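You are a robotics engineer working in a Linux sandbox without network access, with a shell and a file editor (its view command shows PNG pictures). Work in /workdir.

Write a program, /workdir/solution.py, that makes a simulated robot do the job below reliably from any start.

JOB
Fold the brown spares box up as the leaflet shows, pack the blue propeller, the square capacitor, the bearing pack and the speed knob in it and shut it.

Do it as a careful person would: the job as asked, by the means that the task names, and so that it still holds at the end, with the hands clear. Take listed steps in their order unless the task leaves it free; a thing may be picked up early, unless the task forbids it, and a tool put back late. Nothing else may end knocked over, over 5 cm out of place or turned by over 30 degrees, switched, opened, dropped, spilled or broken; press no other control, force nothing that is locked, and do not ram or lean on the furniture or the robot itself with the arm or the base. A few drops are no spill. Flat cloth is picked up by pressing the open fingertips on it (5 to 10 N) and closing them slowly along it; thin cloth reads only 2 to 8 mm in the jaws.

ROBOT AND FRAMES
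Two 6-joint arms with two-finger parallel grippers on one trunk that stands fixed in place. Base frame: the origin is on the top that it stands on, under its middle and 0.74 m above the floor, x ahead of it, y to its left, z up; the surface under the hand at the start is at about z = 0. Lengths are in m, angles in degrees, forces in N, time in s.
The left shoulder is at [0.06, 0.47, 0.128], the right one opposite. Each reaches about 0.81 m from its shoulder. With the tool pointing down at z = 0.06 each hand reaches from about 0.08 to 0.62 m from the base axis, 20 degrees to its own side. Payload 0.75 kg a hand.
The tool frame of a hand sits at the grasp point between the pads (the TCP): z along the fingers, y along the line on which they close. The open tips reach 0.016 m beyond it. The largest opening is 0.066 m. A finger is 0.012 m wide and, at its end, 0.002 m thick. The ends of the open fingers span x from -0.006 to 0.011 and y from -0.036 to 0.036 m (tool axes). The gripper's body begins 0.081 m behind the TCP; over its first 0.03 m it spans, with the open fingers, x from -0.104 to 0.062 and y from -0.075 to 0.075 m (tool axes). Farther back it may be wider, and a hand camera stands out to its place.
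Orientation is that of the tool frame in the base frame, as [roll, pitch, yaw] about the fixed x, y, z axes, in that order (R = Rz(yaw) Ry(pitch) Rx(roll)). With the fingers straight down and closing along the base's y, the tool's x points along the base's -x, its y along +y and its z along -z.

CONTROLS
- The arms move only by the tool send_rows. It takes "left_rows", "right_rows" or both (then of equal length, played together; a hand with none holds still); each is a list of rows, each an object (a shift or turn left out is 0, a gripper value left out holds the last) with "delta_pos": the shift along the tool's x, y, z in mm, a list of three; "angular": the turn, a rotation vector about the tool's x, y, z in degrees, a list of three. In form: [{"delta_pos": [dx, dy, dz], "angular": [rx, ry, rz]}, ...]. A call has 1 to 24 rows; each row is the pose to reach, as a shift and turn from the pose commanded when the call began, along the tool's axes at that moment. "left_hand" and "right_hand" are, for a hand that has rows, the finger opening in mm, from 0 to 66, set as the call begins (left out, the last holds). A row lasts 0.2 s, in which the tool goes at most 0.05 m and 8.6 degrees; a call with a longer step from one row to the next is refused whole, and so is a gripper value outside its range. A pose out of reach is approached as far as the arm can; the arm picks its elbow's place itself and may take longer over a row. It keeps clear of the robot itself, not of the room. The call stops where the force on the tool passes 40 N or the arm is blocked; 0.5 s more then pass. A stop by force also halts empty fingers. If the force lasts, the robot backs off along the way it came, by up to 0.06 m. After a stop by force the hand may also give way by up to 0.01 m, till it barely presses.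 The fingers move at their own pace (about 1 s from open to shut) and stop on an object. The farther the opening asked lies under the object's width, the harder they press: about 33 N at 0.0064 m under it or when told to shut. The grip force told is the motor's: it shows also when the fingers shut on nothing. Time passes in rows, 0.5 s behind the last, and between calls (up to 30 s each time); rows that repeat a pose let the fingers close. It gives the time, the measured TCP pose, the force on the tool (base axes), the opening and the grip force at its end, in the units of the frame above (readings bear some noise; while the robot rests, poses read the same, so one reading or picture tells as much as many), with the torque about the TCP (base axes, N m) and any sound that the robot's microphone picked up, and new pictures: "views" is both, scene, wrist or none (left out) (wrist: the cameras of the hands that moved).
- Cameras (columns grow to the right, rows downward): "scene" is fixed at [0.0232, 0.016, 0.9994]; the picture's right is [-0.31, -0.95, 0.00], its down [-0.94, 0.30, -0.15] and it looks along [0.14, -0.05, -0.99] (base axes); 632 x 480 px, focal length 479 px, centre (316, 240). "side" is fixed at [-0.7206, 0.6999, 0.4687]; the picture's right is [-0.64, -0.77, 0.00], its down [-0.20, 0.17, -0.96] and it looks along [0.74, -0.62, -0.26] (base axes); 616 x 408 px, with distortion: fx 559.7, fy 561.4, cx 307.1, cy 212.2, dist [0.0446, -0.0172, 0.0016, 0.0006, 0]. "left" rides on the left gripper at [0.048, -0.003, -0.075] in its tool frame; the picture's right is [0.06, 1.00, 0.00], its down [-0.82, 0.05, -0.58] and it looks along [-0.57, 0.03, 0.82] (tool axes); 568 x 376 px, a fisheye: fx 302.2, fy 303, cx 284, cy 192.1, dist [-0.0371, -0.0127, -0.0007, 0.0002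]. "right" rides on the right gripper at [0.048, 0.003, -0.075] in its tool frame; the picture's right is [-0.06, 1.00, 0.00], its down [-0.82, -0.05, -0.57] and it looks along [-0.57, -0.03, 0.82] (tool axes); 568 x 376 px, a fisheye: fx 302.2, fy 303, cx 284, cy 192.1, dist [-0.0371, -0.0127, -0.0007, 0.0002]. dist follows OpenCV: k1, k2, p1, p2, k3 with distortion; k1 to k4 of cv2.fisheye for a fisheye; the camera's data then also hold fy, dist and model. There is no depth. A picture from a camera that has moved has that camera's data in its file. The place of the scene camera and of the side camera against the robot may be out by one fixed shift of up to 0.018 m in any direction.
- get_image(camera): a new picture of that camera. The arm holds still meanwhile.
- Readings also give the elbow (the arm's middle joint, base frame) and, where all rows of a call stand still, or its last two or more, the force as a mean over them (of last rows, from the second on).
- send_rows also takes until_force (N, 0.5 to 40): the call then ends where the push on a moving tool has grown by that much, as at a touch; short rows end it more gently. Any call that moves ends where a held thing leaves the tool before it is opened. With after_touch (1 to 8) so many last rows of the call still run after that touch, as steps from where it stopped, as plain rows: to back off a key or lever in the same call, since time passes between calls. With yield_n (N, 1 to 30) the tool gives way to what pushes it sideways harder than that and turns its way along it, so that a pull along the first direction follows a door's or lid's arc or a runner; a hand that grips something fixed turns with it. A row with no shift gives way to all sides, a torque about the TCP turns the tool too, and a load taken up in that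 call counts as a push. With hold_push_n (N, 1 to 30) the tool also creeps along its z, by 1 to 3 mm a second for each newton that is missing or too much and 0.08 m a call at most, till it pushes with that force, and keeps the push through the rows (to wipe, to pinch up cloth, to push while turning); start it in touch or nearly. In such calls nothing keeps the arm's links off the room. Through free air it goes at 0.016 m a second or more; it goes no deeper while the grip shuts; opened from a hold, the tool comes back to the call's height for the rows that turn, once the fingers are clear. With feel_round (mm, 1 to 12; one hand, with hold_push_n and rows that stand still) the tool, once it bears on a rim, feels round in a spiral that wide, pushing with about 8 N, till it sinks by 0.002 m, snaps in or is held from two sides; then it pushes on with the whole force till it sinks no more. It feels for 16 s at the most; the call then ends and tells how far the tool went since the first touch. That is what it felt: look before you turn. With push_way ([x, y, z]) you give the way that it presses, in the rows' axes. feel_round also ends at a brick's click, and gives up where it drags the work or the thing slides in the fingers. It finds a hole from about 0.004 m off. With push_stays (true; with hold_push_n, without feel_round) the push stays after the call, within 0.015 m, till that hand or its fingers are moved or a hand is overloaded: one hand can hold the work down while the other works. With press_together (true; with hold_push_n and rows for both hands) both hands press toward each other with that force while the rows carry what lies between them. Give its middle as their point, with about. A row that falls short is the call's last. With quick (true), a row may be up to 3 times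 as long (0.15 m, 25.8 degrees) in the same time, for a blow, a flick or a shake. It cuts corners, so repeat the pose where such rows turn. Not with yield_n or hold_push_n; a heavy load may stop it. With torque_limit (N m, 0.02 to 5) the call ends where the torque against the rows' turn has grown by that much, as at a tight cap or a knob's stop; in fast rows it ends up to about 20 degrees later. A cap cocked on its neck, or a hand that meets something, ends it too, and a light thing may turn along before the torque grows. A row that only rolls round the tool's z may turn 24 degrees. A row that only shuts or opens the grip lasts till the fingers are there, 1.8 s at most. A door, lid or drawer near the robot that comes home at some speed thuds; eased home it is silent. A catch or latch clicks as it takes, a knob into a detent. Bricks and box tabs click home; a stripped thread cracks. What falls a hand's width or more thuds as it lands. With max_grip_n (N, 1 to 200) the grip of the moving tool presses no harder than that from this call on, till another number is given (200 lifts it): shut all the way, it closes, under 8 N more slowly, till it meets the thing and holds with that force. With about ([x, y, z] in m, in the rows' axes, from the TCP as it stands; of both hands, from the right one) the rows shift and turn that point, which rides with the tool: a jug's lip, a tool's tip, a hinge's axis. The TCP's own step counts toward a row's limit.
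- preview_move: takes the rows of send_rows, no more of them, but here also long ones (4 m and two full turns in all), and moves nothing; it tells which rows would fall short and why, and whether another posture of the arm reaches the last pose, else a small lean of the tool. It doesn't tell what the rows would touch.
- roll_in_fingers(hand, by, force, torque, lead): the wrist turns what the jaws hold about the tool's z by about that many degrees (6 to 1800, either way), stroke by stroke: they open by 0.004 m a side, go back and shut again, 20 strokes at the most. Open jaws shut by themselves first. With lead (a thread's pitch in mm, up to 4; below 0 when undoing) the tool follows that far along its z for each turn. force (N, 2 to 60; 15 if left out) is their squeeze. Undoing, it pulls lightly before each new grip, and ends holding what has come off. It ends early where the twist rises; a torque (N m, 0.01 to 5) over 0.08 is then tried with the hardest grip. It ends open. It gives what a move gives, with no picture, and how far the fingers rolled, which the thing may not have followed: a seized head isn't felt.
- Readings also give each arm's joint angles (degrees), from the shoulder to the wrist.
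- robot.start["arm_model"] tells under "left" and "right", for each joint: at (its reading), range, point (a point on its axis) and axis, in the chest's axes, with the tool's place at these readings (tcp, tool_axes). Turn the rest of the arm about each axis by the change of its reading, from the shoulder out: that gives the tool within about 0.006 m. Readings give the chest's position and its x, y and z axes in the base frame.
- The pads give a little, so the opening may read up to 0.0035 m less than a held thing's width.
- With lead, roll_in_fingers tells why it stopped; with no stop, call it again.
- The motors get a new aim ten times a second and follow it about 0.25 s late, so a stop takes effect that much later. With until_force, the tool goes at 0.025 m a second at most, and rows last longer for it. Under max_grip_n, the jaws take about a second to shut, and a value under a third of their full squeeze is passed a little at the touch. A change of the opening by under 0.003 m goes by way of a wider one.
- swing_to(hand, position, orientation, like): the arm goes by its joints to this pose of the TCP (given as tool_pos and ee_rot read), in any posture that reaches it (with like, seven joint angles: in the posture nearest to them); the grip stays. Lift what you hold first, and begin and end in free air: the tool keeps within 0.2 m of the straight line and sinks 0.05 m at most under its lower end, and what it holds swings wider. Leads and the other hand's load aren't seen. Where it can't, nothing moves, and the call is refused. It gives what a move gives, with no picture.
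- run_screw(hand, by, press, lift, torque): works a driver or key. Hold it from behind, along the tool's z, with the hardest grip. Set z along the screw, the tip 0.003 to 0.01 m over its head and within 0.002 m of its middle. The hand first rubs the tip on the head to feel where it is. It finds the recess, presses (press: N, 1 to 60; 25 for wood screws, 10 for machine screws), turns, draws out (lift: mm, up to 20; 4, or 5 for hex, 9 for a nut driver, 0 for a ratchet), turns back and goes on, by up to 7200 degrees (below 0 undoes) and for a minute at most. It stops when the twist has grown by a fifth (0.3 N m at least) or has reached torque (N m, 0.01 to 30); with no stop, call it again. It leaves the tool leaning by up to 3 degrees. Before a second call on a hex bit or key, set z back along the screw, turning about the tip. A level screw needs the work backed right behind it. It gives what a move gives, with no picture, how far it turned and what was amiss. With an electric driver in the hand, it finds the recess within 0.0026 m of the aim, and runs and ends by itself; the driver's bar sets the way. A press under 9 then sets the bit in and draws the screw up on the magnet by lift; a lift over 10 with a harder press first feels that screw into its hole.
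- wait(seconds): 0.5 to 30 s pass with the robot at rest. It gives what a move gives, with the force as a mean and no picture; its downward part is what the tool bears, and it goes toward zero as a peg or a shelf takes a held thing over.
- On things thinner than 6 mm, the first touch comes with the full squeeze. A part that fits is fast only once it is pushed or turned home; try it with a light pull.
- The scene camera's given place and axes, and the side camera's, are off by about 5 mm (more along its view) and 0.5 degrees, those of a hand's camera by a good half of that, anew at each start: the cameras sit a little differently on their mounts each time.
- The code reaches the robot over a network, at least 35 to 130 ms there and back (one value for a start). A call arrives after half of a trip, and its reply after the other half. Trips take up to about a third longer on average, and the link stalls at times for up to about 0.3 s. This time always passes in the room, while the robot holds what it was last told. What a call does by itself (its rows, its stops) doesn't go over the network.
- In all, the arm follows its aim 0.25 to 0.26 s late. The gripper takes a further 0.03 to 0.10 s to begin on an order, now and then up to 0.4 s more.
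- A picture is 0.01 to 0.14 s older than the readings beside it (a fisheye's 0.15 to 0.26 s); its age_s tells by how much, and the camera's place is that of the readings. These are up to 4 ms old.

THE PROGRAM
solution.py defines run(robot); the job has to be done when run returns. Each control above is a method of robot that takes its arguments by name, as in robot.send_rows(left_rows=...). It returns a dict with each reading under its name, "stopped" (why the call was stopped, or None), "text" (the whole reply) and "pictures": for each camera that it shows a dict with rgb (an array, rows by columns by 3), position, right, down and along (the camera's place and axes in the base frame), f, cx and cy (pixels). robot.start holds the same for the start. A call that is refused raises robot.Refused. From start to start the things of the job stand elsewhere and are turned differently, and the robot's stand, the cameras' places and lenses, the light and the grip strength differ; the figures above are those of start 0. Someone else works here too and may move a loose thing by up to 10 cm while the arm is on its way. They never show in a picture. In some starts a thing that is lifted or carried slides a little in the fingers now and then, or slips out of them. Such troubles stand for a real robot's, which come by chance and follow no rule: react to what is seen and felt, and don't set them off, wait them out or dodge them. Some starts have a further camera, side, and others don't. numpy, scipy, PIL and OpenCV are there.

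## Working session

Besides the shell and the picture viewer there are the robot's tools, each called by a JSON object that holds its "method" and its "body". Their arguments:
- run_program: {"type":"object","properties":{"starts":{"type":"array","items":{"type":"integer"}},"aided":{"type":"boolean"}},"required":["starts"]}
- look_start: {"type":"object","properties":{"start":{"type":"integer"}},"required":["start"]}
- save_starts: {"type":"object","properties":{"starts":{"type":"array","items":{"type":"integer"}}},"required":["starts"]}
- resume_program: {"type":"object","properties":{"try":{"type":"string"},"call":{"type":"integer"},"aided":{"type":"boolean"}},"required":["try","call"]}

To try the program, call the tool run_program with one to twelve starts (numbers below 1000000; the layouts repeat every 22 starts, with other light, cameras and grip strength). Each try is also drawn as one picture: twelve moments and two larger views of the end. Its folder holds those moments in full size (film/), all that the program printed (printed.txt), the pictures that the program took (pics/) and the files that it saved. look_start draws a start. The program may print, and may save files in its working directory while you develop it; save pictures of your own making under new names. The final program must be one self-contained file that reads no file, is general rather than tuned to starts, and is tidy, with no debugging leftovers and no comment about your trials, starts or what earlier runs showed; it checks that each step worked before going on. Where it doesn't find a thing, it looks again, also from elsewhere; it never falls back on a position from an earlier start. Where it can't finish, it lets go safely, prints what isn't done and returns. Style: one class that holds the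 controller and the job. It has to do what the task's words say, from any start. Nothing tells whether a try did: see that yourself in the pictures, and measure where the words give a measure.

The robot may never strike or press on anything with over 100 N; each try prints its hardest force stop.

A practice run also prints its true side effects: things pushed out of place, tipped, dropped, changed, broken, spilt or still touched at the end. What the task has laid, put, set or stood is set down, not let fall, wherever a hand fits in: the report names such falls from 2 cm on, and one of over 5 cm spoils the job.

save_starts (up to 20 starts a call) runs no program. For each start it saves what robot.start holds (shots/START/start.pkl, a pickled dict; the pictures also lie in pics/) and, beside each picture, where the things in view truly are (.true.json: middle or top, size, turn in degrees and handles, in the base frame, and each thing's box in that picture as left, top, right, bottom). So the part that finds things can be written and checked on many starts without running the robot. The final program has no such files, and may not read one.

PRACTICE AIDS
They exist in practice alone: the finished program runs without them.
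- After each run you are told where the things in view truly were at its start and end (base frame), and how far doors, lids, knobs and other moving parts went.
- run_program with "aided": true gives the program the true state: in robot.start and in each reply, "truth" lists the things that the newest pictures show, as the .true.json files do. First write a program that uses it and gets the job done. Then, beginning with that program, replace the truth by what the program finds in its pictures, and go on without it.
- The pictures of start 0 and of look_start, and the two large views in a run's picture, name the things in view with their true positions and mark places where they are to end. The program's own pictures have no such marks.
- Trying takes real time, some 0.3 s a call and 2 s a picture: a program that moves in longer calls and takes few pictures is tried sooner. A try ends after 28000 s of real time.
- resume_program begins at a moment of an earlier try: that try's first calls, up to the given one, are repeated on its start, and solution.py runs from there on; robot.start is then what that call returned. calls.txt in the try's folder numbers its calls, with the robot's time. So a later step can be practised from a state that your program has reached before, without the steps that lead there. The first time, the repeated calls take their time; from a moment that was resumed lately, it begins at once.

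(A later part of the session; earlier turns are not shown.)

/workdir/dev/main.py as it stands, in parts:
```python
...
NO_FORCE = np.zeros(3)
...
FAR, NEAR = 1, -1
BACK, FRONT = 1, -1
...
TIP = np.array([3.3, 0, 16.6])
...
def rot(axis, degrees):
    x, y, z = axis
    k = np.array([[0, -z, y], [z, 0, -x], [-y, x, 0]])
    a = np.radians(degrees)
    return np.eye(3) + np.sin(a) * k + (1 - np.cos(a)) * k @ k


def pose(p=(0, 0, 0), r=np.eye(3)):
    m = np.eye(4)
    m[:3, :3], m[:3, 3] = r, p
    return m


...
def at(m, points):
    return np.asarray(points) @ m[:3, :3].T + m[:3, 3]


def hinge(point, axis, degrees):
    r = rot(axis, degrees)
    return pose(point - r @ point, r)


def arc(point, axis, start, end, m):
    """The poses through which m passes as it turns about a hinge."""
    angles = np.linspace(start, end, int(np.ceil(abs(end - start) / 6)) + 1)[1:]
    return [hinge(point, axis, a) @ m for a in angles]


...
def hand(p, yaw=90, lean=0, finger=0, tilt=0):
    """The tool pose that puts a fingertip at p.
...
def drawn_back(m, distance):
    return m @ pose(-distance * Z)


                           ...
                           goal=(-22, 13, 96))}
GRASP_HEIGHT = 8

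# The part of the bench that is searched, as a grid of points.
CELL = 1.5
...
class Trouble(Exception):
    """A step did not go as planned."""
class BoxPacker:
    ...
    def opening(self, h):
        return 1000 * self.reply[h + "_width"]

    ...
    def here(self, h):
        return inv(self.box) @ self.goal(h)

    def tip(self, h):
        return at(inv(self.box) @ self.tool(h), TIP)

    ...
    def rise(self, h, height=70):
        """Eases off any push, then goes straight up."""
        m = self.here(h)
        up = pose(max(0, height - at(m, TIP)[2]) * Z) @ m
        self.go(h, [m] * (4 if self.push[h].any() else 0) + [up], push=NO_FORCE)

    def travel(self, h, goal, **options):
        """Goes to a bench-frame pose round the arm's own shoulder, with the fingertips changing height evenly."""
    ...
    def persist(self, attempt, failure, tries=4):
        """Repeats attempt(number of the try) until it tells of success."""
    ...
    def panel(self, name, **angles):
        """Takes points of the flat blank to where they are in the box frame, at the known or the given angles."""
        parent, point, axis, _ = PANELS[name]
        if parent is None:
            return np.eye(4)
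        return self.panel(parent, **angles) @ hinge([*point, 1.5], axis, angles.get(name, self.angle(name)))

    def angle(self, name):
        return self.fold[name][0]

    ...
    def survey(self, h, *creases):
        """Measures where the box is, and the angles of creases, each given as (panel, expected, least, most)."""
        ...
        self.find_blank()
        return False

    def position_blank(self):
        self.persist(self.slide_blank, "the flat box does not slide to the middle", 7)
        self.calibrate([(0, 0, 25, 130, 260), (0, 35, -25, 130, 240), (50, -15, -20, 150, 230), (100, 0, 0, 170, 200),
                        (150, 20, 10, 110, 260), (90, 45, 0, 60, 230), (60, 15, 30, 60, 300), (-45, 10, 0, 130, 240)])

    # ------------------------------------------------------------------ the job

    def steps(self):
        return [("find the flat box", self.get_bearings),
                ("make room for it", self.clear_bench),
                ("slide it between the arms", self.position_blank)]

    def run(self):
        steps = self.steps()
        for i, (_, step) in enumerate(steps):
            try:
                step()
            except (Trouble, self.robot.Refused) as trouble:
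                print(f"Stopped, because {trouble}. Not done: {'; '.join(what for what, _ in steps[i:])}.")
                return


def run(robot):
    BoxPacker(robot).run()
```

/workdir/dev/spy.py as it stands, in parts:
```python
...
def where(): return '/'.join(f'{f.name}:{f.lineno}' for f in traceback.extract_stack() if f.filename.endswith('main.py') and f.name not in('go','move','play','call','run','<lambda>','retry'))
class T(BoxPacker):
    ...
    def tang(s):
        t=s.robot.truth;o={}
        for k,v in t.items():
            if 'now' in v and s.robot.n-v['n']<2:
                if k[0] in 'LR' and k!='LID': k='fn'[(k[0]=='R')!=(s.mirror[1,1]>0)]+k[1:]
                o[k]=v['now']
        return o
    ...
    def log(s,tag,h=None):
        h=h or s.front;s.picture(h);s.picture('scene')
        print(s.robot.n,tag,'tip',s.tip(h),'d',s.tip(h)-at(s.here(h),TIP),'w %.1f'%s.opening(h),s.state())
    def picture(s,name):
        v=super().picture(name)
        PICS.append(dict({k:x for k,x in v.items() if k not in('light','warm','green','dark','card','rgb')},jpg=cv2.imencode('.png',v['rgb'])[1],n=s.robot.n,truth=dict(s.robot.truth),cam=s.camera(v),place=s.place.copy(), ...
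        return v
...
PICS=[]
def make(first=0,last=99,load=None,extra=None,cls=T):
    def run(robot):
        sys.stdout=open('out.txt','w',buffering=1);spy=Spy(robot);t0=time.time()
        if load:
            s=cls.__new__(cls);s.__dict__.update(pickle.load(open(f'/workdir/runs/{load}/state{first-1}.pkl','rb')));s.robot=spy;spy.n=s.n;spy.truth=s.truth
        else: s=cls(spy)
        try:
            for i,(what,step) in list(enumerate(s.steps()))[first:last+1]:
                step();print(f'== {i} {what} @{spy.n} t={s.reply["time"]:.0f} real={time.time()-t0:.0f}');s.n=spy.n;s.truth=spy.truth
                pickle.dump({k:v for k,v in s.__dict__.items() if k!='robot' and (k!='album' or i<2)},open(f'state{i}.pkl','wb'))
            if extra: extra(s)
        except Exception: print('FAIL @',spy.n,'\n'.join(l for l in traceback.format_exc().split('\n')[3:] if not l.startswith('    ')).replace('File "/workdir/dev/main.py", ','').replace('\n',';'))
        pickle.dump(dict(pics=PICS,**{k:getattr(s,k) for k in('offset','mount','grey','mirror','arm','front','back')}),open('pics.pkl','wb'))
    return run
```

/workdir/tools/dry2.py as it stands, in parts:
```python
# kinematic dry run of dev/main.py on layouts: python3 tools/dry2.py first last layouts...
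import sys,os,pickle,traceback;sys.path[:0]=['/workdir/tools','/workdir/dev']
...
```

```bash
cd /workdir && sed -i "s/k='fn'\[(k\[0\]=='R')!=(s.mirror\[1,1\]>0)\]/k='fn'[int((k[0]=='R')!=(s.mirror[1,1]>0))]/" dev/spy.py && grep -n "'fn'" dev/spy.py && cat solution.py && cat tools/lay.py | head -30 && du -sh runs && df -h /workdir | tail -1
```

```text
24:                if k[0] in 'LR' and k!='LID': k='fn'[int((k[0]=='R')!=(s.mirror[1,1]>0))]+k[1:]
import sys;sys.path.insert(0,'/workdir/dev')
from spy import *
run=make(0,0,extra=lambda s:(s.search(list(SPARES)),[s.locate(n) for n in SPARES]))
import json,glob,sys,numpy as np,cv2
sys.path.insert(0,'/workdir/dev')
from core import *
from flat import OUT
def things(n):
    T={}
    for f in glob.glob(f'/workdir/shots/{n}/**/*.true.json',recursive=True):
        t=json.load(open(f))
        for x in (t if isinstance(t,list) else t['things']): T[x['name']]=x
    return T
if __name__=='__main__':
    ims=[]
    for n in range(22):
        T=things(n);im=np.full((230,380,3),255,np.uint8);b=T.get('brown spares box')
        if b is None: print(n,'nobox');continue
        m=1 if np.cos(np.radians(b['yaw']))>0 else -1
        px=lambda p:np.int32(np.c_[210+m*p[:,1]*.3,170-p[:,0]*.3])
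        O=np.c_[OUT*1000,0*OUT[:,0]]
        cv2.fillPoly(im,[px(at(pose(np.array(b['centre'])*1000,rot(Z,b['yaw'])),O))],(120,170,210))
        cv2.polylines(im,[px(at(pose([190,-25*m,0],rot(Z,90-90*m)),O))],True,(0,0,255))
        for c,r in(((0,0),40),((60,470),110),((60,-470),110)): cv2.circle(im,tuple(map(int,px(np.array([c]))[0])),int(r*.3),(90,90,90),1)
        for k,t in T.items():
            if 'box' in k or 'size' not in t: continue
            s=np.array(t['size'])*500;q=at(pose(np.array(t['centre'])*1000,rot(Z,t.get('yaw',0))),np.array([[1,1,0],[1,-1,0],[-1,-1,0],[-1,1,0]])*s)
            col={'blue propeller':(255,100,0),'square capacitor':(0,0,0),'bearing pack':(0,160,0),'speed knob':(200,0,200)}.get(k)
            cv2.polylines(im,[px(q)],True,col or (150,150,150),2)
            if col is None and k!='leaflet': cv2.putText(im,k[:8],tuple(map(int,px(q).mean(0))),0,.35,(0,0,0))
        cv2.putText(im,f"{n} {'B' if m>0 else 'A'}",(3,14),0,.5,(0,0,255));cv2.rectangle(im,(0,0),(379,229),(0,0,0));ims.append((m,im))
    ims=[i for m,i in sorted(ims,key=lambda a:a[0])];ims+=[ims[0]*0]*(24-len(ims))
    cv2.imwrite('/workdir/view/a.png',np.vstack([np.hstack(ims[i:i+4]) for i in range(0,24,4)]))
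1.6G	runs
/dev/vda        252G  3.1G   79G   4% /
```

{"method": "run_program", "body": {"starts": [2,7,10], "aided": true}}

```text
start 2: the program ran to its end; ended at 87 s after 51 calls; force stops 0; side effects: none; picture: runs/053_start2/film.png
truly, at the start (base frame, m): brown spares box middle [0.233, -0.007, 0.002], turned -15.0 degrees; blue propeller middle [0.119, -0.202, 0.011], turned 91.0 degrees; brown spares box inside top [0.233, -0.006, 0.003], turned -15.0 degrees; square capacitor middle [0.235, -0.353, 0.009], turned -11.0 degrees; bearing pack middle [0.166, -0.294, 0.009], turned 126.0 degrees; speed knob middle [0.279, -0.294, 0.009], turned 113.0 degrees; brown spares box lid flap middle [0.307, 0.278, 0.002], turned to 0.0 degrees (shut 90.0, open 0.0); brown spares box inner wall middle [0.193, -0.16, 0.002], turned to -0.0 degrees (shut 90.0, open 0.0); brown spares box right front ear middle [0.313, -0.137, 0.002], turned to -0.0 degrees (shut 90.0, open 0.0); brown spares box wall top middle [0.2, -0.134, 0.002], turned to -0.0 degrees (shut 90.0, open 0.0); brown spares box front wall middle [0.206, -0.107, 0.002], turned to -0.0 degrees (shut 90.0, open 0.0); brown spares box lid middle [0.283, 0.188, 0.002], turned to -0.0 degrees (shut 90.0, open 0.0); brown spares box right lid wing middle [0.381, 0.165, 0.002], turned to 0.0 degrees (shut 90.0, open 0.0); brown spares box left lid wing middle [0.187, 0.216, 0.002], turned to 0.0 degrees (shut 90.0, open 0.0)
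truly, at the end (base frame, m): brown spares box middle [0.233, -0.007, 0.002], turned -15.0 degrees; blue propeller middle [0.119, -0.202, 0.011], turned 91.0 degrees; brown spares box inside top [0.233, -0.006, 0.003], turned -15.0 degrees; square capacitor middle [0.235, -0.353, 0.009], turned -11.0 degrees; bearing pack middle [0.166, -0.294, 0.009], turned 126.0 degrees; speed knob middle [0.279, -0.294, 0.009], turned 113.0 degrees; brown spares box inner wall middle [0.193, -0.16, 0.002], turned to -0.0 degrees (shut 90.0, open 0.0); brown spares box wall top middle [0.2, -0.134, 0.002], turned to -0.0 degrees (shut 90.0, open 0.0); brown spares box left front ear middle [0.099, -0.081, 0.002], turned to -0.0 degrees (shut 90.0, open 0.0); brown spares box front wall middle [0.206, -0.107, 0.002], turned to -0.0 degrees (shut 90.0, open 0.0); brown spares box right front ear middle [0.313, -0.137, 0.002], turned to -0.0 degrees (shut 90.0, open 0.0); brown spares box lid flap middle [0.307, 0.278, 0.002], turned to 0.0 degrees (shut 90.0, open 0.0); brown spares box left side middle [0.125, 0.021, 0.002], turned to 0.0 degrees (shut 90.0, open 0.0); brown spares box left lid wing middle [0.187, 0.216, 0.002], turned to 0.0 degrees (shut 90.0, open 0.0); brown spares box lid middle [0.283, 0.188, 0.002], turned to -0.0 degrees (shut 90.0, open 0.0); brown spares box right side middle [0.34, -0.035, 0.002], turned to 0.0 degrees (shut 90.0, open 0.0)
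truly, parts that move: brown spares box lid flap turns from 90 (shut) to 0 (open) degrees: 0 at the start, 0 to 0 on the way, 0 at the end; brown spares box inner wall turns from 90 (shut) to 0 (open) degrees: -0 at the start, -0 to -0 on the way, -0 at the end; brown spares box right front ear turns from 90 (shut) to 0 (open) degrees: -0 at the start, -0 to -0 on the way, -0 at the end; brown spares box wall top turns from 90 (shut) to 0 (open) degrees: -0 at the start, -0 to -0 on the way, -0 at the end; brown spares box front wall turns from 90 (shut) to 0 (open) degrees: -0 at the start, -0 to -0 on the way, -0 at the end; brown spares box lid turns from 90 (shut) to 0 (open) degrees: -0 at the start, -0 to -0 on the way, -0 at the end; brown spares box right lid wing turns from 90 (shut) to 0 (open) degrees: 0 at the start, 0 to 0 on the way, 0 at the end; brown spares box left lid wing turns from 90 (shut) to 0 (open) degrees: 0 at the start, 0 to 0 on the way, 0 at the end

start 7: the program ran to its end; ended at 111 s after 63 calls; force stops 0; side effects: none; picture: runs/053_start7/film.png
truly, at the start (base frame, m): brown spares box middle [0.056, -0.184, 0.002], turned -174.0 degrees; blue propeller middle [0.238, 0.221, 0.01], turned -103.0 degrees; brown spares box inside top [0.056, -0.185, 0.003], turned -174.0 degrees; square capacitor middle [0.035, 0.174, 0.009], turned -134.0 degrees; bearing pack middle [0.184, 0.355, 0.009], turned -24.0 degrees; speed knob middle [0.127, 0.255, 0.009], turned 18.0 degrees; brown spares box left lid wing middle [0.176, -0.377, 0.002], turned to 0.0 degrees (shut 90.0, open 0.0); marker pen middle [0.48, 0.35, 0.009], turned -78.0 degrees; brown spares box left back ear middle [0.176, -0.275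, 0.002], turned to 0.0 degrees (shut 90.0, open 0.0); leaflet middle [0.442, -0.115, 0.133], turned -97.0 degrees; brown spares box lid middle [0.076, -0.384, 0.002], turned to 0.0 degrees (shut 90.0, open 0.0); desk calendar middle [0.56, 0.21, 0.065], turned -98.0 degrees; brown spares box left side middle [0.166, -0.173, 0.002], turned to 0.0 degrees (shut 90.0, open 0.0); brown spares box back wall middle [0.066, -0.286, 0.002], turned to -0.0 degrees (shut 90.0, open 0.0)
truly, at the end (base frame, m): brown spares box middle [0.056, -0.184, 0.002], turned -174.0 degrees; blue propeller middle [0.238, 0.221, 0.01], turned -103.0 degrees; brown spares box inside top [0.056, -0.185, 0.003], turned -174.0 degrees; square capacitor middle [0.035, 0.174, 0.009], turned -134.0 degrees; bearing pack middle [0.184, 0.355, 0.009], turned -24.0 degrees; speed knob middle [0.127, 0.255, 0.009], turned 18.0 degrees; brown spares box left lid wing middle [0.176, -0.377, 0.002], turned to 0.0 degrees (shut 90.0, open 0.0); brown spares box left back ear middle [0.176, -0.275, 0.002], turned to 0.0 degrees (shut 90.0, open 0.0); brown spares box lid middle [0.076, -0.384, 0.002], turned to 0.0 degrees (shut 90.0, open 0.0); marker pen middle [0.48, 0.35, 0.009], turned -78.0 degrees; brown spares box back wall middle [0.066, -0.286, 0.002], turned to -0.0 degrees (shut 90.0, open 0.0); desk calendar middle [0.56, 0.21, 0.065], turned -98.0 degrees; brown spares box left front ear middle [0.155, -0.068, 0.002], turned to -0.0 degrees (shut 90.0, open 0.0); brown spares box left side middle [0.166, -0.173, 0.002], turned to 0.0 degrees (shut 90.0, open 0.0); brown spares box inner wall middle [0.04, -0.027, 0.002], turned to 0.0 degrees (shut 90.0, open 0.0); brown spares box right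 lid wing middle [-0.024, -0.397, 0.002], turned to 0.0 degrees (shut 90.0, open 0.0)
truly, parts that move: brown spares box left lid wing turns from 90 (shut) to 0 (open) degrees: 0 at the start, 0 to 0 on the way, 0 at the end; brown spares box left back ear turns from 90 (shut) to 0 (open) degrees: 0 at the start, 0 to 0 on the way, 0 at the end; brown spares box lid turns from 90 (shut) to 0 (open) degrees: 0 at the start, 0 to 0 on the way, 0 at the end; brown spares box left side turns from 90 (shut) to 0 (open) degrees: 0 at the start, 0 to 0 on the way, 0 at the end; brown spares box back wall turns from 90 (shut) to 0 (open) degrees: -0 at the start, -0 to -0 on the way, -0 at the end; brown spares box right lid wing turns from 90 (shut) to 0 (open) degrees: 0 at the start, 0 to 0 on the way, 0 at the end; brown spares box right back ear turns from 90 (shut) to 0 (open) degrees: 0 at the start, 0 to 0 on the way, 0 at the end; brown spares box inner wall turns from 90 (shut) to 0 (open) degrees: 0 at the start, 0 to 0 on the way, 0 at the end

start 10: the program ran to its end; ended at 90 s after 51 calls; force stops 0; side effects: none; picture: runs/053_start10/film.png
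truly, at the start (base frame, m): brown spares box middle [0.054, -0.152, 0.002], turned 172.0 degrees; blue propeller middle [0.315, 0.139, 0.01], turned 71.0 degrees; brown spares box inside top [0.053, -0.153, 0.003], turned 172.0 degrees; square capacitor middle [0.034, 0.203, 0.009], turned -103.0 degrees; bearing pack middle [0.193, 0.32, 0.009], turned 143.0 degrees; speed knob middle [0.099, 0.129, 0.009], turned 131.0 degrees; leaflet middle [0.506, -0.251, 0.133], turned -73.0 degrees; marker pen middle [0.53, 0.35, 0.009], turned -78.0 degrees; brown spares box left lid wing middle [0.126, -0.368, 0.002], turned to 0.0 degrees (shut 90.0, open 0.0); brown spares box left back ear middle [0.149, -0.268, 0.002], turned to 0.0 degrees (shut 90.0, open 0.0); desk calendar middle [0.61, 0.21, 0.065], turned -98.0 degrees; brown spares box left side middle [0.163, -0.166, 0.002], turned to 0.0 degrees (shut 90.0, open 0.0); brown spares box lid middle [0.027, -0.351, 0.002], turned to -0.0 degrees (shut 90.0, open 0.0)
truly, at the end (base frame, m): brown spares box middle [0.054, -0.152, 0.002], turned 172.0 degrees; blue propeller middle [0.315, 0.139, 0.01], turned 71.0 degrees; brown spares box inside top [0.053, -0.153, 0.003], turned 172.0 degrees; square capacitor middle [0.034, 0.203, 0.009], turned -103.0 degrees; bearing pack middle [0.193, 0.32, 0.009], turned 143.0 degrees; speed knob middle [0.099, 0.129, 0.009], turned 131.0 degrees; brown spares box left lid wing middle [0.126, -0.368, 0.002], turned to 0.0 degrees (shut 90.0, open 0.0); brown spares box left front ear middle [0.177, -0.062, 0.002], turned to -0.0 degrees (shut 90.0, open 0.0); brown spares box left back ear middle [0.149, -0.268, 0.002], turned to 0.0 degrees (shut 90.0, open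 0.0); brown spares box inner wall middle [0.074, 0.004, 0.002], turned to 0.0 degrees (shut 90.0, open 0.0); leaflet middle [0.506, -0.251, 0.133], turned -73.0 degrees; desk calendar middle [0.61, 0.21, 0.065], turned -98.0 degrees; brown spares box wall top middle [0.071, -0.022, 0.002], turned to -0.0 degrees (shut 90.0, open 0.0); marker pen middle [0.53, 0.35, 0.009], turned -78.0 degrees; brown spares box lid middle [0.027, -0.351, 0.002], turned to -0.0 degrees (shut 90.0, open 0.0); brown spares box front wall middle [0.067, -0.049, 0.002], turned to -0.0 degrees (shut 90.0, open 0.0)
truly, parts that move: brown spares box left lid wing turns from 90 (shut) to 0 (open) degrees: 0 at the start, 0 to 0 on the way, 0 at the end; brown spares box left back ear turns from 90 (shut) to 0 (open) degrees: 0 at the start, 0 to 0 on the way, 0 at the end; brown spares box left side turns from 90 (shut) to 0 (open) degrees: 0 at the start, 0 to 0 on the way, 0 at the end; brown spares box lid turns from 90 (shut) to 0 (open) degrees: -0 at the start, -0 to -0 on the way, -0 at the end; brown spares box back wall turns from 90 (shut) to 0 (open) degrees: -0 at the start, -0 to -0 on the way, -0 at the end; brown spares box right lid wing turns from 90 (shut) to 0 (open) degrees: 0 at the start, 0 to 0 on the way, 0 at the end; brown spares box left front ear turns from 90 (shut) to 0 (open) degrees: -0 at the start, -0 to -0 on the way, -0 at the end; brown spares box inner wall turns from 90 (shut) to 0 (open) degrees: 0 at the start, 0 to 0 on the way, 0 at the end
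```

```bash
cd /workdir && tools/o
```

```text
== 053_start10
32 calib [ 58.4 150.4   7.8] err [ 5.  -1.3  0.3]  [97 93 96 95 95 95 93 96 96] 
    [-0.4  0.2 -0.5  0.3  0.1  1.8] [-0.2 -0.1 -0.2 -0.7 -1.1 -0.5] [-0.6  2.8  1.2] [ 0.4 -1.5 -0.3]
== 0 find the flat box @32 t=57 real=44
43 search knob 169/5 [3. 3. 1.] capa 155/5 [ 5. -1.  2.] pack 167/5 [ 3.5  0.5 -2. ] prop 146/5 [ 0.  1. -9.]
45 locate speed knob [ 103.5 -129.     0. ] [169] err [4.5 0.  1. ]
47 locate square capacitor [  39.  -202.5  105. ] [171] err [5.  0.5 2. ]
49 locate bearing pack [ 196.5 -319.5   35. ] [168] err [ 3.5  0.5 -2. ]
51 locate blue propeller [ 316.5 -138.    40. ] [139] err [ 1.5  1.  -9. ]
== 053_start2
32 calib [235.1  -9.2 -15.5] err [ 2.3 -2.  -0.9]  [97 97 97 97 97 96 97 97 96] 
    [ 1.3  0.1  0.  -1.  -3.2  2.7] [-1.8 -0.3  0.2  2.   1.4 -1.2] [ 0.7 -0.1  1.1] [ 0.2 -1.3 -0.5]
== 0 find the flat box @32 t=56 real=44
43 search knob 169/5 [-3.  -1.5  2. ] capa 141/5 [-4. -1.  1.] pack 162/5 [-2.5  1.5 -1. ] prop 152/5 [-2. -2.  4.]
45 locate speed knob [ 277.5 -294.     0. ] [169] err [-1.5  0.   2. ]
47 locate square capacitor [ 231. -354.  170.] [166] err [-4. -1.  1.]
49 locate bearing pack [ 163.5 -292.5  125. ] [168] err [-2.5  1.5 -1. ]
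51 locate blue propeller [ 117. -204.   90.] [147] err [-2. -2. -1.]
== 053_start7
32 calib [ 58.7 182.2  -5.9] err [ 2.8 -1.4 -0.2]  [97 93 95 95 95 95 92 93 96] 
    [-0.9  0.1  0.   1.9  0.3 -0.1] [-0.8  0.4 -1.   0.2  1.2  1.9] [ 0.9  0.  -0.6] [ 0.1  1.1 -1.9]
== 0 find the flat box @32 t=55 real=43
55 search knob 162/11 [-1.  3. -2.] capa 133/11 [1. 0. 6.] pack 167/11 [ 0.5 -0.5  1. ] prop 141/11 [ 3.5 -4.  -8. ]
57 locate speed knob [ 127.5 -253.5    0. ] [167] err [ 0.5  1.5 -2. ]
59 locate square capacitor [  37.5 -172.5  135. ] [164] err [2.5 1.5 1. ]
61 locate bearing pack [ 184.5 -355.5   20. ] [166] err [ 0.5 -0.5 -4. ]
63 locate blue propeller [ 241.5 -225.    95. ] [143] err [ 3.5 -4.  -8. ]
04:30:52
```

```bash
cd /workdir && tools/m "0,2"
```

```text
(no output)
```

{"method": "run_program", "body": {"starts": [2,7,10], "aided": true}}

```text
start 2: the program ran to its end; ended at 313 s after 170 calls; force stops 0; side effects: none; picture: runs/054_start2/film.png
truly, at the start (base frame, m): brown spares box middle [0.233, -0.007, 0.002], turned -15.0 degrees; blue propeller middle [0.119, -0.202, 0.011], turned 91.0 degrees; brown spares box inside top [0.233, -0.006, 0.003], turned -15.0 degrees; square capacitor middle [0.235, -0.353, 0.009], turned -11.0 degrees; bearing pack middle [0.166, -0.294, 0.009], turned 126.0 degrees; speed knob middle [0.279, -0.294, 0.009], turned 113.0 degrees; brown spares box lid flap middle [0.307, 0.278, 0.002], turned to 0.0 degrees (shut 90.0, open 0.0); brown spares box inner wall middle [0.193, -0.16, 0.002], turned to -0.0 degrees (shut 90.0, open 0.0); brown spares box right front ear middle [0.313, -0.137, 0.002], turned to -0.0 degrees (shut 90.0, open 0.0); brown spares box wall top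 middle [0.2, -0.134, 0.002], turned to -0.0 degrees (shut 90.0, open 0.0); brown spares box front wall middle [0.206, -0.107, 0.002], turned to -0.0 degrees (shut 90.0, open 0.0); brown spares box lid middle [0.283, 0.188, 0.002], turned to -0.0 degrees (shut 90.0, open 0.0); brown spares box right lid wing middle [0.381, 0.165, 0.002], turned to 0.0 degrees (shut 90.0, open 0.0); brown spares box left lid wing middle [0.187, 0.216, 0.002], turned to 0.0 degrees (shut 90.0, open 0.0)
truly, at the end (base frame, m): brown spares box middle [0.184, -0.041, 0.002], turned 4.0 degrees; blue propeller middle [0.363, -0.266, 0.01], turned 91.0 degrees; brown spares box inside top [0.184, -0.039, 0.003], turned 4.0 degrees; square capacitor middle [0.235, -0.353, 0.009], turned -11.0 degrees; bearing pack middle [0.3, -0.356, 0.009], turned 96.0 degrees; speed knob middle [0.279, -0.294, 0.009], turned 113.0 degrees; brown spares box lid flap middle [0.164, 0.253, 0.002], turned to -0.0 degrees (shut 90.0, open 0.0); brown spares box inner wall middle [0.195, -0.198, 0.002], turned to 0.5 degrees (shut 90.0, open 0.0); brown spares box right lid wing middle [0.27, 0.17, 0.002], turned to 0.1 degrees (shut 90.0, open 0.0); brown spares box wall top middle [0.193, -0.171, 0.002], turned to -0.4 degrees (shut 90.0, open 0.0); brown spares box lid middle [0.17, 0.16, 0.002], turned to 0.0 degrees (shut 90.0, open 0.0); brown spares box right front ear middle [0.302, -0.138, 0.002], turned to -0.0 degrees (shut 90.0, open 0.0); brown spares box front wall middle [0.192, -0.144, 0.002], turned to -0.1 degrees (shut 90.0, open 0.0); brown spares box left front ear middle [0.081, -0.153, 0.002], turned to -0.0 degrees (shut 90.0, open 0.0); brown spares box left lid wing middle [0.07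, 0.156, 0.002], turned to 0.1 degrees (shut 90.0, open 0.0); brown spares box right back ear middle [0.288, 0.07, 0.002], turned to 0.1 degrees (shut 90.0, open 0.0)
truly, parts that move: brown spares box lid flap turns from 90 (shut) to 0 (open) degrees: 0 at the start, 0 to 0 on the way, -0 at the end; brown spares box inner wall turns from 90 (shut) to 0 (open) degrees: -0 at the start, -0 to 0.6 on the way, 0.5 at the end; brown spares box right front ear turns from 90 (shut) to 0 (open) degrees: -0 at the start, -0 to -0 on the way, -0 at the end; brown spares box wall top turns from 90 (shut) to 0 (open) degrees: -0 at the start, -0.4 to -0 on the way, -0.4 at the end; brown spares box front wall turns from 90 (shut) to 0 (open) degrees: -0 at the start, -0.2 to -0 on the way, -0.1 at the end; brown spares box lid turns from 90 (shut) to 0 (open) degrees: -0 at the start, -0 to 0.1 on the way, 0 at the end; brown spares box right lid wing turns from 90 (shut) to 0 (open) degrees: 0 at the start, 0 to 0.1 on the way, 0.1 at the end; brown spares box left lid wing turns from 90 (shut) to 0 (open) degrees: 0 at the start, 0 to 0.1 on the way, 0.1 at the end

start 7: the program ran to its end; ended at 290 s after 167 calls; force stops 0; side effects: none; picture: runs/054_start7/film.png
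truly, at the start (base frame, m): brown spares box middle [0.056, -0.184, 0.002], turned -174.0 degrees; blue propeller middle [0.238, 0.221, 0.01], turned -103.0 degrees; brown spares box inside top [0.056, -0.185, 0.003], turned -174.0 degrees; square capacitor middle [0.035, 0.174, 0.009], turned -134.0 degrees; bearing pack middle [0.184, 0.355, 0.009], turned -24.0 degrees; speed knob middle [0.127, 0.255, 0.009], turned 18.0 degrees; brown spares box left lid wing middle [0.176, -0.377, 0.002], turned to 0.0 degrees (shut 90.0, open 0.0); marker pen middle [0.48, 0.35, 0.009], turned -78.0 degrees; brown spares box left back ear middle [0.176, -0.275, 0.002], turned to 0.0 degrees (shut 90.0, open 0.0); leaflet middle [0.442, -0.115, 0.133], turned -97.0 degrees; brown spares box lid middle [0.076, -0.384, 0.002], turned to 0.0 degrees (shut 90.0, open 0.0); desk calendar middle [0.56, 0.21, 0.065], turned -98.0 degrees; brown spares box left side middle [0.166, -0.173, 0.002], turned to 0.0 degrees (shut 90.0, open 0.0); brown spares box back wall middle [0.066, -0.286, 0.002], turned to -0.0 degrees (shut 90.0, open 0.0)
truly, at the end (base frame, m): brown spares box middle [0.18, 0.032, 0.002], turned 176.0 degrees; blue propeller middle [0.278, 0.331, 0.01], turned -102.0 degrees; brown spares box inside top [0.18, 0.031, 0.003], turned 176.0 degrees; square capacitor middle [0.061, 0.269, 0.009], turned -134.0 degrees; bearing pack middle [0.184, 0.355, 0.009], turned -24.0 degrees; speed knob middle [0.15, 0.296, 0.009], turned 17.0 degrees; brown spares box lid flap middle [0.16, -0.262, 0.002], turned to 0.0 degrees (shut 90.0, open 0.0); marker pen middle [0.48, 0.35, 0.009], turned -78.0 degrees; brown spares box left lid wing middle [0.267, -0.178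, 0.002], turned to 0.2 degrees (shut 90.0, open 0.0); brown spares box inner wall middle [0.19, 0.19, 0.002], turned to 0.1 degrees (shut 90.0, open 0.0); brown spares box lid middle [0.167, -0.169, 0.002], turned to 0.0 degrees (shut 90.0, open 0.0); brown spares box wall top middle [0.189, 0.163, 0.002], turned to -0.1 degrees (shut 90.0, open 0.0); brown spares box left front ear middle [0.297, 0.13, 0.002], turned to 0.0 degrees (shut 90.0, open 0.0); brown spares box front wall middle [0.187, 0.135, 0.002], turned to -0.0 degrees (shut 90.0, open 0.0); leaflet middle [0.442, -0.115, 0.133], turned -97.0 degrees; brown spares box right lid wing middle [0.066, -0.165, 0.002], turned to 0.1 degrees (shut 90.0, open 0.0)
truly, parts that move: brown spares box left lid wing turns from 90 (shut) to 0 (open) degrees: 0 at the start, 0 to 0.2 on the way, 0.2 at the end; brown spares box left back ear turns from 90 (shut) to 0 (open) degrees: 0 at the start, 0 to 0.1 on the way, 0.1 at the end; brown spares box lid turns from 90 (shut) to 0 (open) degrees: 0 at the start, 0 to 0.1 on the way, 0 at the end; brown spares box left side turns from 90 (shut) to 0 (open) degrees: 0 at the start, 0 to 0.1 on the way, 0.1 at the end; brown spares box back wall turns from 90 (shut) to 0 (open) degrees: -0 at the start, -0 to -0 on the way, 0 at the end; brown spares box right lid wing turns from 90 (shut) to 0 (open) degrees: 0 at the start, 0 to 0.1 on the way, 0.1 at the end; brown spares box right back ear turns from 90 (shut) to 0 (open) degrees: 0 at the start, 0 to 0.1 on the way, 0.1 at the end; brown spares box inner wall turns from 90 (shut) to 0 (open) degrees: 0 at the start, 0 to 0.2 on the way, 0.1 at the end

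start 10: the program ran to its end; ended at 270 s after 155 calls; force stops 0; side effects: none; picture: runs/054_start10/film.png
truly, at the start (base frame, m): brown spares box middle [0.054, -0.152, 0.002], turned 172.0 degrees; blue propeller middle [0.315, 0.139, 0.01], turned 71.0 degrees; brown spares box inside top [0.053, -0.153, 0.003], turned 172.0 degrees; square capacitor middle [0.034, 0.203, 0.009], turned -103.0 degrees; bearing pack middle [0.193, 0.32, 0.009], turned 143.0 degrees; speed knob middle [0.099, 0.129, 0.009], turned 131.0 degrees; leaflet middle [0.506, -0.251, 0.133], turned -73.0 degrees; marker pen middle [0.53, 0.35, 0.009], turned -78.0 degrees; brown spares box left lid wing middle [0.126, -0.368, 0.002], turned to 0.0 degrees (shut 90.0, open 0.0); brown spares box left back ear middle [0.149, -0.268, 0.002], turned to 0.0 degrees (shut 90.0, open 0.0); desk calendar middle [0.61, 0.21, 0.065], turned -98.0 degrees; brown spares box left side middle [0.163, -0.166, 0.002], turned to 0.0 degrees (shut 90.0, open 0.0); brown spares box lid middle [0.027, -0.351, 0.002], turned to -0.0 degrees (shut 90.0, open 0.0)
truly, at the end (base frame, m): brown spares box middle [0.179, 0.039, 0.002], turned 176.0 degrees; blue propeller middle [0.288, 0.357, 0.01], turned 72.0 degrees; brown spares box inside top [0.179, 0.038, 0.003], turned 176.0 degrees; square capacitor middle [0.06, 0.266, 0.009], turned -102.0 degrees; bearing pack middle [0.193, 0.32, 0.009], turned 143.0 degrees; speed knob middle [0.241, 0.287, 0.009], turned 132.0 degrees; brown spares box lid flap middle [0.157, -0.255, 0.002], turned to -0.0 degrees (shut 90.0, open 0.0); brown spares box inner wall middle [0.191, 0.196, 0.002], turned to 0.1 degrees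 (shut 90.0, open 0.0); leaflet middle [0.506, -0.251, 0.133], turned -73.0 degrees; brown spares box left lid wing middle [0.264, -0.172, 0.002], turned to 0.1 degrees (shut 90.0, open 0.0); brown spares box wall top middle [0.189, 0.17, 0.002], turned to -0.1 degrees (shut 90.0, open 0.0); marker pen middle [0.53, 0.35, 0.009], turned -78.0 degrees; brown spares box lid middle [0.164, -0.161, 0.002], turned to 0.0 degrees (shut 90.0, open 0.0); brown spares box left front ear middle [0.297, 0.136, 0.002], turned to 0.0 degrees (shut 90.0, open 0.0); brown spares box front wall middle [0.187, 0.142, 0.002], turned to 0.0 degrees (shut 90.0, open 0.0); brown spares box right front ear middle [0.077, 0.152, 0.002], turned to -0.0 degrees (shut 90.0, open 0.0)
truly, parts that move: brown spares box left lid wing turns from 90 (shut) to 0 (open) degrees: 0 at the start, 0 to 0.1 on the way, 0.1 at the end; brown spares box left back ear turns from 90 (shut) to 0 (open) degrees: 0 at the start, 0 to 0.2 on the way, 0.2 at the end; brown spares box left side turns from 90 (shut) to 0 (open) degrees: 0 at the start, 0 to 0.1 on the way, 0.1 at the end; brown spares box lid turns from 90 (shut) to 0 (open) degrees: -0 at the start, -0 to 0.1 on the way, 0 at the end; brown spares box back wall turns from 90 (shut) to 0 (open) degrees: -0 at the start, -0 to -0 on the way, -0 at the end; brown spares box right lid wing turns from 90 (shut) to 0 (open) degrees: 0 at the start, 0 to 0 on the way, 0 at the end; brown spares box left front ear turns from 90 (shut) to 0 (open) degrees: -0 at the start, -0 to -0 on the way, 0 at the end; brown spares box inner wall turns from 90 (shut) to 0 (open) degrees: 0 at the start, 0 to 0.3 on the way, 0.1 at the end
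```

```bash
cd /workdir && tools/o
```

```text
== 054_start10
32 calib [ 58.3 150.2   7.8] err [ 4.9 -1.5  0.3]  [97 93 96 95 95 95 94 96 96] 
    [-0.4  0.2 -0.5  0.3  0.1  1.8] [-0.2 -0.2 -0.2 -0.7 -1.1 -0.5] [-0.6  2.9  1.1] [ 0.4 -1.5 -0.3]
== 0 find the flat box @32 t=57 real=49
43 search knob 169/5 [3. 3. 1.] capa 153/5 [ 5. -1.  2.] pack 167/5 [ 3.5  0.5 -2. ] prop 146/5 [ 0.  1. -9.]
45 locate blue propeller [ 316.5 -138.    40. ] [139] err [ 1.5  1.  -9. ]
58 locate square capacitor [  39.  -202.5  105. ] [170] err [5.  0.5 2. ]
71 locate speed knob [ 103.5 -129.     0. ] [169] err [4.5 0.  1. ]
105 search knob 172/11 [6.5 0.5 2. ] capa 125/11 [ 4.5 -2.5 88. ] pack 166/11 [ 3.5  0.5 -2. ] prop 148/11 [-1.5  1.5 -8. ]
== 1 make room for it @105 t=173 real=142
111 survey [94 96] err [ 5.5 -1.7  0.4] 
130 survey [97 97] err [ 5.  -1.6  0.4] 
155 calib [182.1 -40.1   4.3] err [ 3.  -0.8  0. ]  [97 93 96 95 95 95 93 96 96 97 95 96 96 96 96 96 95 94] 
    [-0.1  0.2 -0.4  0.4  0.1  2.4] [ 0.1  0.1 -0.1 -0.8 -1.2 -0.5] [-1.9  3.8  1.3] [ 0.9 -2.  -1.7]
== 2 slide it between the arms @155 t=270 real=217
== 054_start2
32 calib [235.6  -9.1 -15.6] err [ 2.9 -1.9 -1. ]  [97 96 97 97 97 96 97 97 97] 
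    [ 1.2  0.1  0.  -1.  -3.2  2.6] [-1.8 -0.2  0.1  2.   1.4 -1.2] [0.8 0.  1.1] [ 0.1 -1.4 -0.6]
== 0 find the flat box @32 t=57 real=46
55 search knob 170/11 [-6.  -1.5  2. ] capa 137/11 [-4. -1.  1.] pack 162/11 [-2.5  1.5 -1. ] prop 151/11 [-2. -2.  4.]
57 locate blue propeller [ 117. -204.   90.] [147] err [-2. -2. -1.]
70 locate bearing pack [ 163.5 -291.   125. ] [167] err [-2.5  3.  -1. ]
104 search knob 170/11 [-6.  -1.5  2. ] capa 137/11 [-4. -1.  1.] pack 157/11 [-3.  -2.5  4. ] prop 153/11 [-3. -7. -1.]
== 1 make room for it @104 t=186 real=147
109 survey [97 96] err [ 2.9 -1.8 -0.9] 
127 survey [97 97] err [ 2.7 -1.  -0.9] 
145 survey [97 97] err [ 2.8 -0.9 -1. ] 
170 calib [186.1 -42.1   2.9] err [ 1.7 -1.5 -1.1]  [97 97 97 97 97 96 97 97 97 97 95 96 96 96 96 96 95 96] 
    [ 1.3  0.  -0.  -1.  -3.1  2.6] [-1.7 -0.4  0.3  2.   1.4 -1. ] [0.9 0.1 1.6] [ 1.  -2.1 -0.4]
== 2 slide it between the arms @170 t=313 real=236
== 054_start7
32 calib [ 59.  182.4  -5.9] err [ 3.1 -1.2 -0.2]  [97 93 95 95 95 95 91 93 96] 
    [-1.   0.2 -0.1  1.9  0.4 -0.1] [-0.9  0.4 -0.9  0.2  1.1  1.7] [ 0.9  0.1 -0.8] [-0.   1.2 -2.1]
== 0 find the flat box @32 t=56 real=47
55 search knob 162/11 [ 2.   1.5 -2. ] capa 134/11 [1. 0. 6.] pack 166/11 [ 0.5 -0.5 -4. ] prop 141/11 [ 3.5 -4.  -8. ]
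57 locate blue propeller [ 241.5 -225.    95. ] [143] err [ 3.5 -4.  -8. ]
70 locate square capacitor [  37.5 -171.   135. ] [166] err [2.5 3.  1. ]
83 locate speed knob [ 127.5 -252.     0. ] [167] err [ 0.5  3.  -2. ]
117 search knob 167/11 [0. 2. 2.] capa 129/11 [2. 2. 1.] pack 167/11 [ 0.5 -0.5  1. ] prop 144/11 [ 2.5 -5.  -7. ]
== 1 make room for it @117 t=194 real=151
123 survey [94 96] err [ 3.6 -1.7 -0. ] 
142 survey [97 97] err [ 2.5 -2.  -0.1] 
167 calib [178.8 -33.3   3.8] err [-1.  -1.   0.1]  [97 93 96 95 94 95 91 94 95 97 95 95 96 96 96 95 95 96] 
    [-0.6 -0.1  0.2  1.9  0.2  0.1] [-0.  -0.2 -0.2  0.3  0.7  2.6] [ 0.8 -0.   0.2] [-0.5  1.4 -2.8]
== 2 slide it between the arms @167 t=290 real=230
04:35:31
```

```bash
cd /workdir && python3 - <<'EOF'
s=open('dev/main.py').read()
old=s[s.index("    # ------------------------------------------------------------------ the job"):]
new='''    # ------------------------------------------------------------------ holding the box

    def hover(self, h, m, grip):
        """Goes over the walls to a box-frame pose."""
        self.rise(h)
        self.travel(h, self.box @ m, grip={h: grip})

    def inspect(self, h, *creases):
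        self.hover(h, hand([0, -150, 100], 90) if h == self.front else hand([0, 290, 260], -90), 66)
        self.survey(h, *creases)

    def press(self, h, x, y, force):
        """Holds the box down with shut fingertips on its floor."""
        lean = 40 if h == self.front else -40
        self.hover(h, hand([x, y, 70], 0, lean), 0)
        self.go(h, hand([x, y, 5], 0, lean), speed=60)
        self.go(h, push=-force * Z)

    def feel_bench(self, h, m):
        """The height that is read with the fingertips on the bench at m."""
        self.go(h, pose(8 * Z) @ m, speed=60)
        self.go(h, pose(-3 * Z) @ m, speed=20, hold=2)
        return self.tip(h)[2]

    def expect_card(self, h, what, layers=1):
        if not -2.3 < self.opening(h) - 3 * layers < 3:
            raise Trouble(f"{what} is not between the fingers")

    def release(self, h, opening=30, distance=45):
        if self.push[h].any():
            self.go(h, push=NO_FORCE)
        self.go(h, grip=opening, hold=2)
        self.go(h, drawn_back(self.here(h), distance), speed=100)

    def clasp(self, x):
        """Holds the box by its finished front wall."""
        h, m = self.front, hand([x, -75.8, 34], 0, tilt=x / 4)
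        self.hover(h, pose(40 * Z) @ m, 36)
        self.go(h, m, speed=60)
        self.go(h, grip=0, hold=3)
        self.expect_card(h, "the front wall", 3)
        self.go(h, push=-10 * Z)

    # ------------------------------------------------------------------ the walls

    def pinch_side(self, d, number):
        """Gets a flat side off the bench by its front ear, pinched from edge to edge with one tip in the slit."""
        h = self.front

        def ear(x, y, z):
            return hand([d * x, y, z], 90 + 5 * d)

        self.hover(h, ear(114, -144, 70), 44)
        self.go(h, ear(114, -144, 30))
        self.survey(h)
        y, z = -133 + (0, -1.5, 1.5)[number % 3], self.feel_bench(h, ear(114, -144, 0))
        self.go(h, [ear(114, -144, z + 1.8), ear(109, -142, z + 1.8), ear(109, -137, z + 1.5), ear(109.5, y, z + 1)],
                speed=15, push=-d * X)
        self.go(h, ear(109.5, y, z), push=-2 * Z)
        self.go(h, grip=0, hold=4)
        if self.opening(h) < 25:
            raise Trouble("the ear is not between the fingers")
        crease, m = ([d * 86.5, 0, 1.5], -d * Y), ear(109.5, y, z + 0.3)
        self.go(h, arc(*crease, 0, 55, m) + arc(*crease, 55, 28, m), push=NO_FORCE, carrying=True)
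        self.release(h, 42, 40)

    def fold_side(self, d, number):
        h, side = self.front, ("side", d)

        def behind(angle, radius=38):
            return hand(at(hinge([d * 86.5, 0, 1.5], -d * Y, angle), [d * (86.5 + radius), -45, 0]), 90, 25, -24 * d)

        self.inspect(h, (side, self.angle(side), 0, 96))
        self.press(self.back, 15 * d, 55, 20)
        if self.angle(side) < 14:
            self.pinch_side(d, number)
        self.hover(h, pose([0, -40, 55]) @ behind(8, 52), 52)
        self.go(h, [pose(55 * Z) @ behind(8, 52), behind(8, 52)], speed=70)
        self.go(h, [behind(10, 44), behind(30, 40), behind(50), behind(70)], speed=50, push=rot(-d * Y, 70) @ Z * 2)
        self.go(h, [behind(a) for a in (90, 110, 125, 135, 146)], speed=50, push=rot(-d * Y, 135) @ Z * 4, hold=2)
        self.pause(SETTING_TIME)
        self.go(h, [behind(120), behind(100), behind(80, 40), behind(60, 46)], speed=50, push=NO_FORCE)
        self.inspect(h, (side, 83, 0, 96))
        return self.angle(side) > 72

    def fold_ear(self, h, d, e):
        def ear(angle, radius=43):
            return hinge([d * 87.5, e * 75.7, 0], d * e * Z, angle) @ hand([d * 87, e * (75.7 + radius), 33], -90 * d * e)

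        self.hover(h, pose(40 * Z) @ ear(28, 30), 66)
        self.go(h, ear(28, 30), speed=60)
        self.go(h, ear(28), speed=20, grip=0, hold=4)
        self.expect_card(h, "the ear")
        self.go(h, [ear(a) for a in np.linspace(28, 159, 22)])
        self.pause(SETTING_TIME)
        self.go(h, [ear(a) for a in np.linspace(159, 96, 11)])
        self.expect_card(h, "the ear")
        self.release(h, 20)
        self.inspect(h, (("ear", d, e), 92, 0, 40))
        return self.angle(("ear", d, e)) > 60

    def fold_sides(self):
        for d in (FAR, NEAR):
            self.persist(lambda number: self.fold_side(d, number), "a side does not stand up", 8)

    def fold_front_ears(self):
        def fold(_):
            self.inspect(self.front)
            self.press(self.back, 0, 55, 20)
            return self.fold_ear(self.front, d, FRONT)

        for d in (FAR, NEAR):
            self.persist(fold, "a front ear does not stay in")

    def raise_front(self, number):
        """The back hand lifts the box by a side, so that the front hand gets under the flat front wall."""
        def under(angle, x):
            return hand(at(self.panel("front", front=angle), [x, -168, 0]), 0, 40)

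        self.inspect(self.front)
        wall = hand([89, -40, 34], -90, -20)
        lift = arc([-88, 0, 0], -Y, 0, 11 + 2 * number, wall)
        self.hover(self.front, hand([55, -215, 70], 0, 45), 0)
        self.hover(self.back, pose(40 * Z) @ wall, 40)
        self.go(self.back, wall, speed=60)
        self.go(self.back, grip=0, hold=4)
        self.expect_card(self.back, "the side")
        self.go(self.back, lift, speed=40)
        self.go(self.front, [hand([55, -215, 7], 0, 45), hand([55, -166, 7], 0, 45)], speed=60)
        self.go(self.front, under(14, 55), speed=40)
        self.go(self.back, [*lift[::-1], wall], speed=40)
        self.release(self.back)
        self.press(self.back, 0, 40, 20)
        self.go(self.front, [under(25, 30), under(40, 0), under(60, 0), under(75, 0), under(90, 0)], speed=70)
        self.pause(5)
        self.go(self.front, [under(70, 0), under(40, 0), pose(-30 * Y) @ under(35, 0)], speed=80)
        self.rise(self.front, 100)
        self.inspect(self.front, ("front", 45, 0, 80))
        return self.angle("front") > 25

    def roll_inner_wall(self, number):
        """Rolls the inner wall over the ears with the inside of a finger, clamps it, and presses its tabs home."""
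        h = self.front

        def inner(front, roll):
            rim = min(95, max(roll / 2, 0.9 * roll - 12))
            return self.panel("inner", front=front, rim=rim, inner=roll - rim)

        def spot(front, roll):
            return at(inner(front, roll), [0, -172, 0])

        if not self.push[self.back].any():
            self.press(self.back, 0, 40, 20)
        self.hover(h, hand([0, -200, 100], 0, 30, 28), 56)
        self.go(h, [hand([0, -200, 45], 0, 30, 28), hand(spot(28, 0), 0, 30, 28)], speed=80)
        self.go(h, [hand(spot(a, 0), 0, 30, 28) for a in (45, 65, 90)], speed=60)
        for roll, lean in ((30, 20), (60, 10), (90, 0), (120, -4)):
            self.go(h, [hand(spot(90, b), 0, lean, 28) for b in (roll - 15, roll)], speed=40, push=6 * inner(90, roll)[:3, 2])
        for roll in (130, 142, 154):
            width = spot(90, roll)[1] + 81
            self.go(h, hand(spot(90, roll), 0, -4, width / 2), speed=40, grip=width, push=[0, 2, 7 * inner(90, roll)[2, 2]])
        self.go(h, hand([0, -68, 10], 0, -4), speed=30, push=-5 * Z)
        self.go(h, hand([0, -75, 9], 0, -2), speed=30, grip=0, hold=4, push=NO_FORCE)
        self.pause(6)
        self.expect_card(h, "the rolled front wall", 3)
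        self.go(h, grip=40, hold=3)
        self.rise(h, 90)
        self.hover(self.back, hand([0, 130, 100], 0), 0)
        self.hover(h, hand([0, -72, 75], 90), 20)
        self.go(h, hand([0, -72, 53], 90), speed=40)
        self.go(h, push=-24 * Z)
        seated = self.clicked or 48 < self.tip(h)[2] < 52.5
        self.fold["rim"][0] = self.fold["inner"][0] = 90
        self.inspect(h, ("front", 90, 40, 90))
        return seated and self.angle("front") > 80

    # ------------------------------------------------------------------ the job

    def steps(self):
        return [("find the flat box", self.get_bearings),
                ("make room for it", self.clear_bench),
                ("slide it between the arms", self.position_blank),
                ("fold the sides up", self.fold_sides),
                ("fold the front ears in", self.fold_front_ears),
                ("fold the front wall up", lambda: self.persist(self.raise_front, "the front wall does not come up")),
                ("roll the inner wall in", lambda: self.persist(self.roll_inner_wall, "the inner wall does not lock", 1))]

'''+old[old.index("    def run(self):"):]
s=s.replace(old,new)
s=s.replace("GRASP_HEIGHT = 8\n","GRASP_HEIGHT = 8\nSETTING_TIME = 8\n")
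s=s.replace('''        m = self.here(h)
        up = pose(max(0, height - at(m, TIP)[2]) * Z) @ m
        self.go(h, [m] * (4 if self.push[h].any() else 0) + [up], push=NO_FORCE)
''','''        m = self.here(h)
        way, easing = max(0, height - at(m, TIP)[2]), 4 * self.push[h].any()
        if way > 1 or easing:
            self.go(h, [m] * easing + [pose(way * Z) @ m], push=NO_FORCE)
''')
open('dev/main.py','w').write(s)
p=open('dev/spy.py').read()
p=p.replace('''    def picture(s,name):
        v=super()''','''    def expect_card(s,h,what,*a):
        print(s.robot.n,'card?',what,'w %.1f'%s.opening(h));super().expect_card(h,what,*a)
    def feel_bench(s,*a):
        z=super().feel_bench(*a);print(s.robot.n,'bench z %.1f'%z);return z
    def pause(s,t):
        super().pause(t);s.log('paused',s.last)
    def go(s,h,*a,**k):
        s.last=h;super().go(h,*a,**k)
        if any(w in where() for w in WATCH) and 'survey' not in where(): s.log(where().split('/')[-1],h)
    def picture(s,name):
        v=super()''').replace("PICS=[]\n","PICS=[];WATCH=[]\n").replace("def make(first=0,last=99,load=None,extra=None,cls=T):\n","def make(first=0,last=99,load=None,extra=None,cls=T,watch=()):\n    WATCH.extend(watch)\n")
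open('dev/spy.py','w').write(p)
EOF
python3 tools/dry2.py 3 6 2 7
```

```text
# 2 Trying again, because the right hand cannot reach its pose.
Trying again, because the right hand cannot reach its pose.
Trying again, because the right hand cannot reach its pose.
Trying again, because the right hand cannot reach its pose.
FAIL   line 956, in fold_front_ears;  line 417, in persist;main.Trouble: a front ear does not stay in;
t 179 pics 0
    joint=3 fold_sides:947/persist:411/fold_side:917/press:859
    joint=3 fold_sides:947/persist:411/fold_side:917/press:860
    joint=3 fold_front_ears:956/persist:411/fold:952/press:858/hover:848/rise:386
# 7 Trying again, because the left hand cannot reach its pose.
Trying again, because the left hand cannot reach its pose.
Trying again, because the left hand cannot reach its pose.
Trying again, because the left hand cannot reach its pose.
FAIL   line 956, in fold_front_ears;  line 417, in persist;main.Trouble: a front ear does not stay in;
t 179 pics 0
    joint=3 fold_sides:947/persist:411/fold_side:917/press:859
    joint=3 fold_sides:947/persist:411/fold_side:917/press:860
    joint=3 fold_front_ears:956/persist:411/fold:952/press:858/hover:848/rise:386
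```

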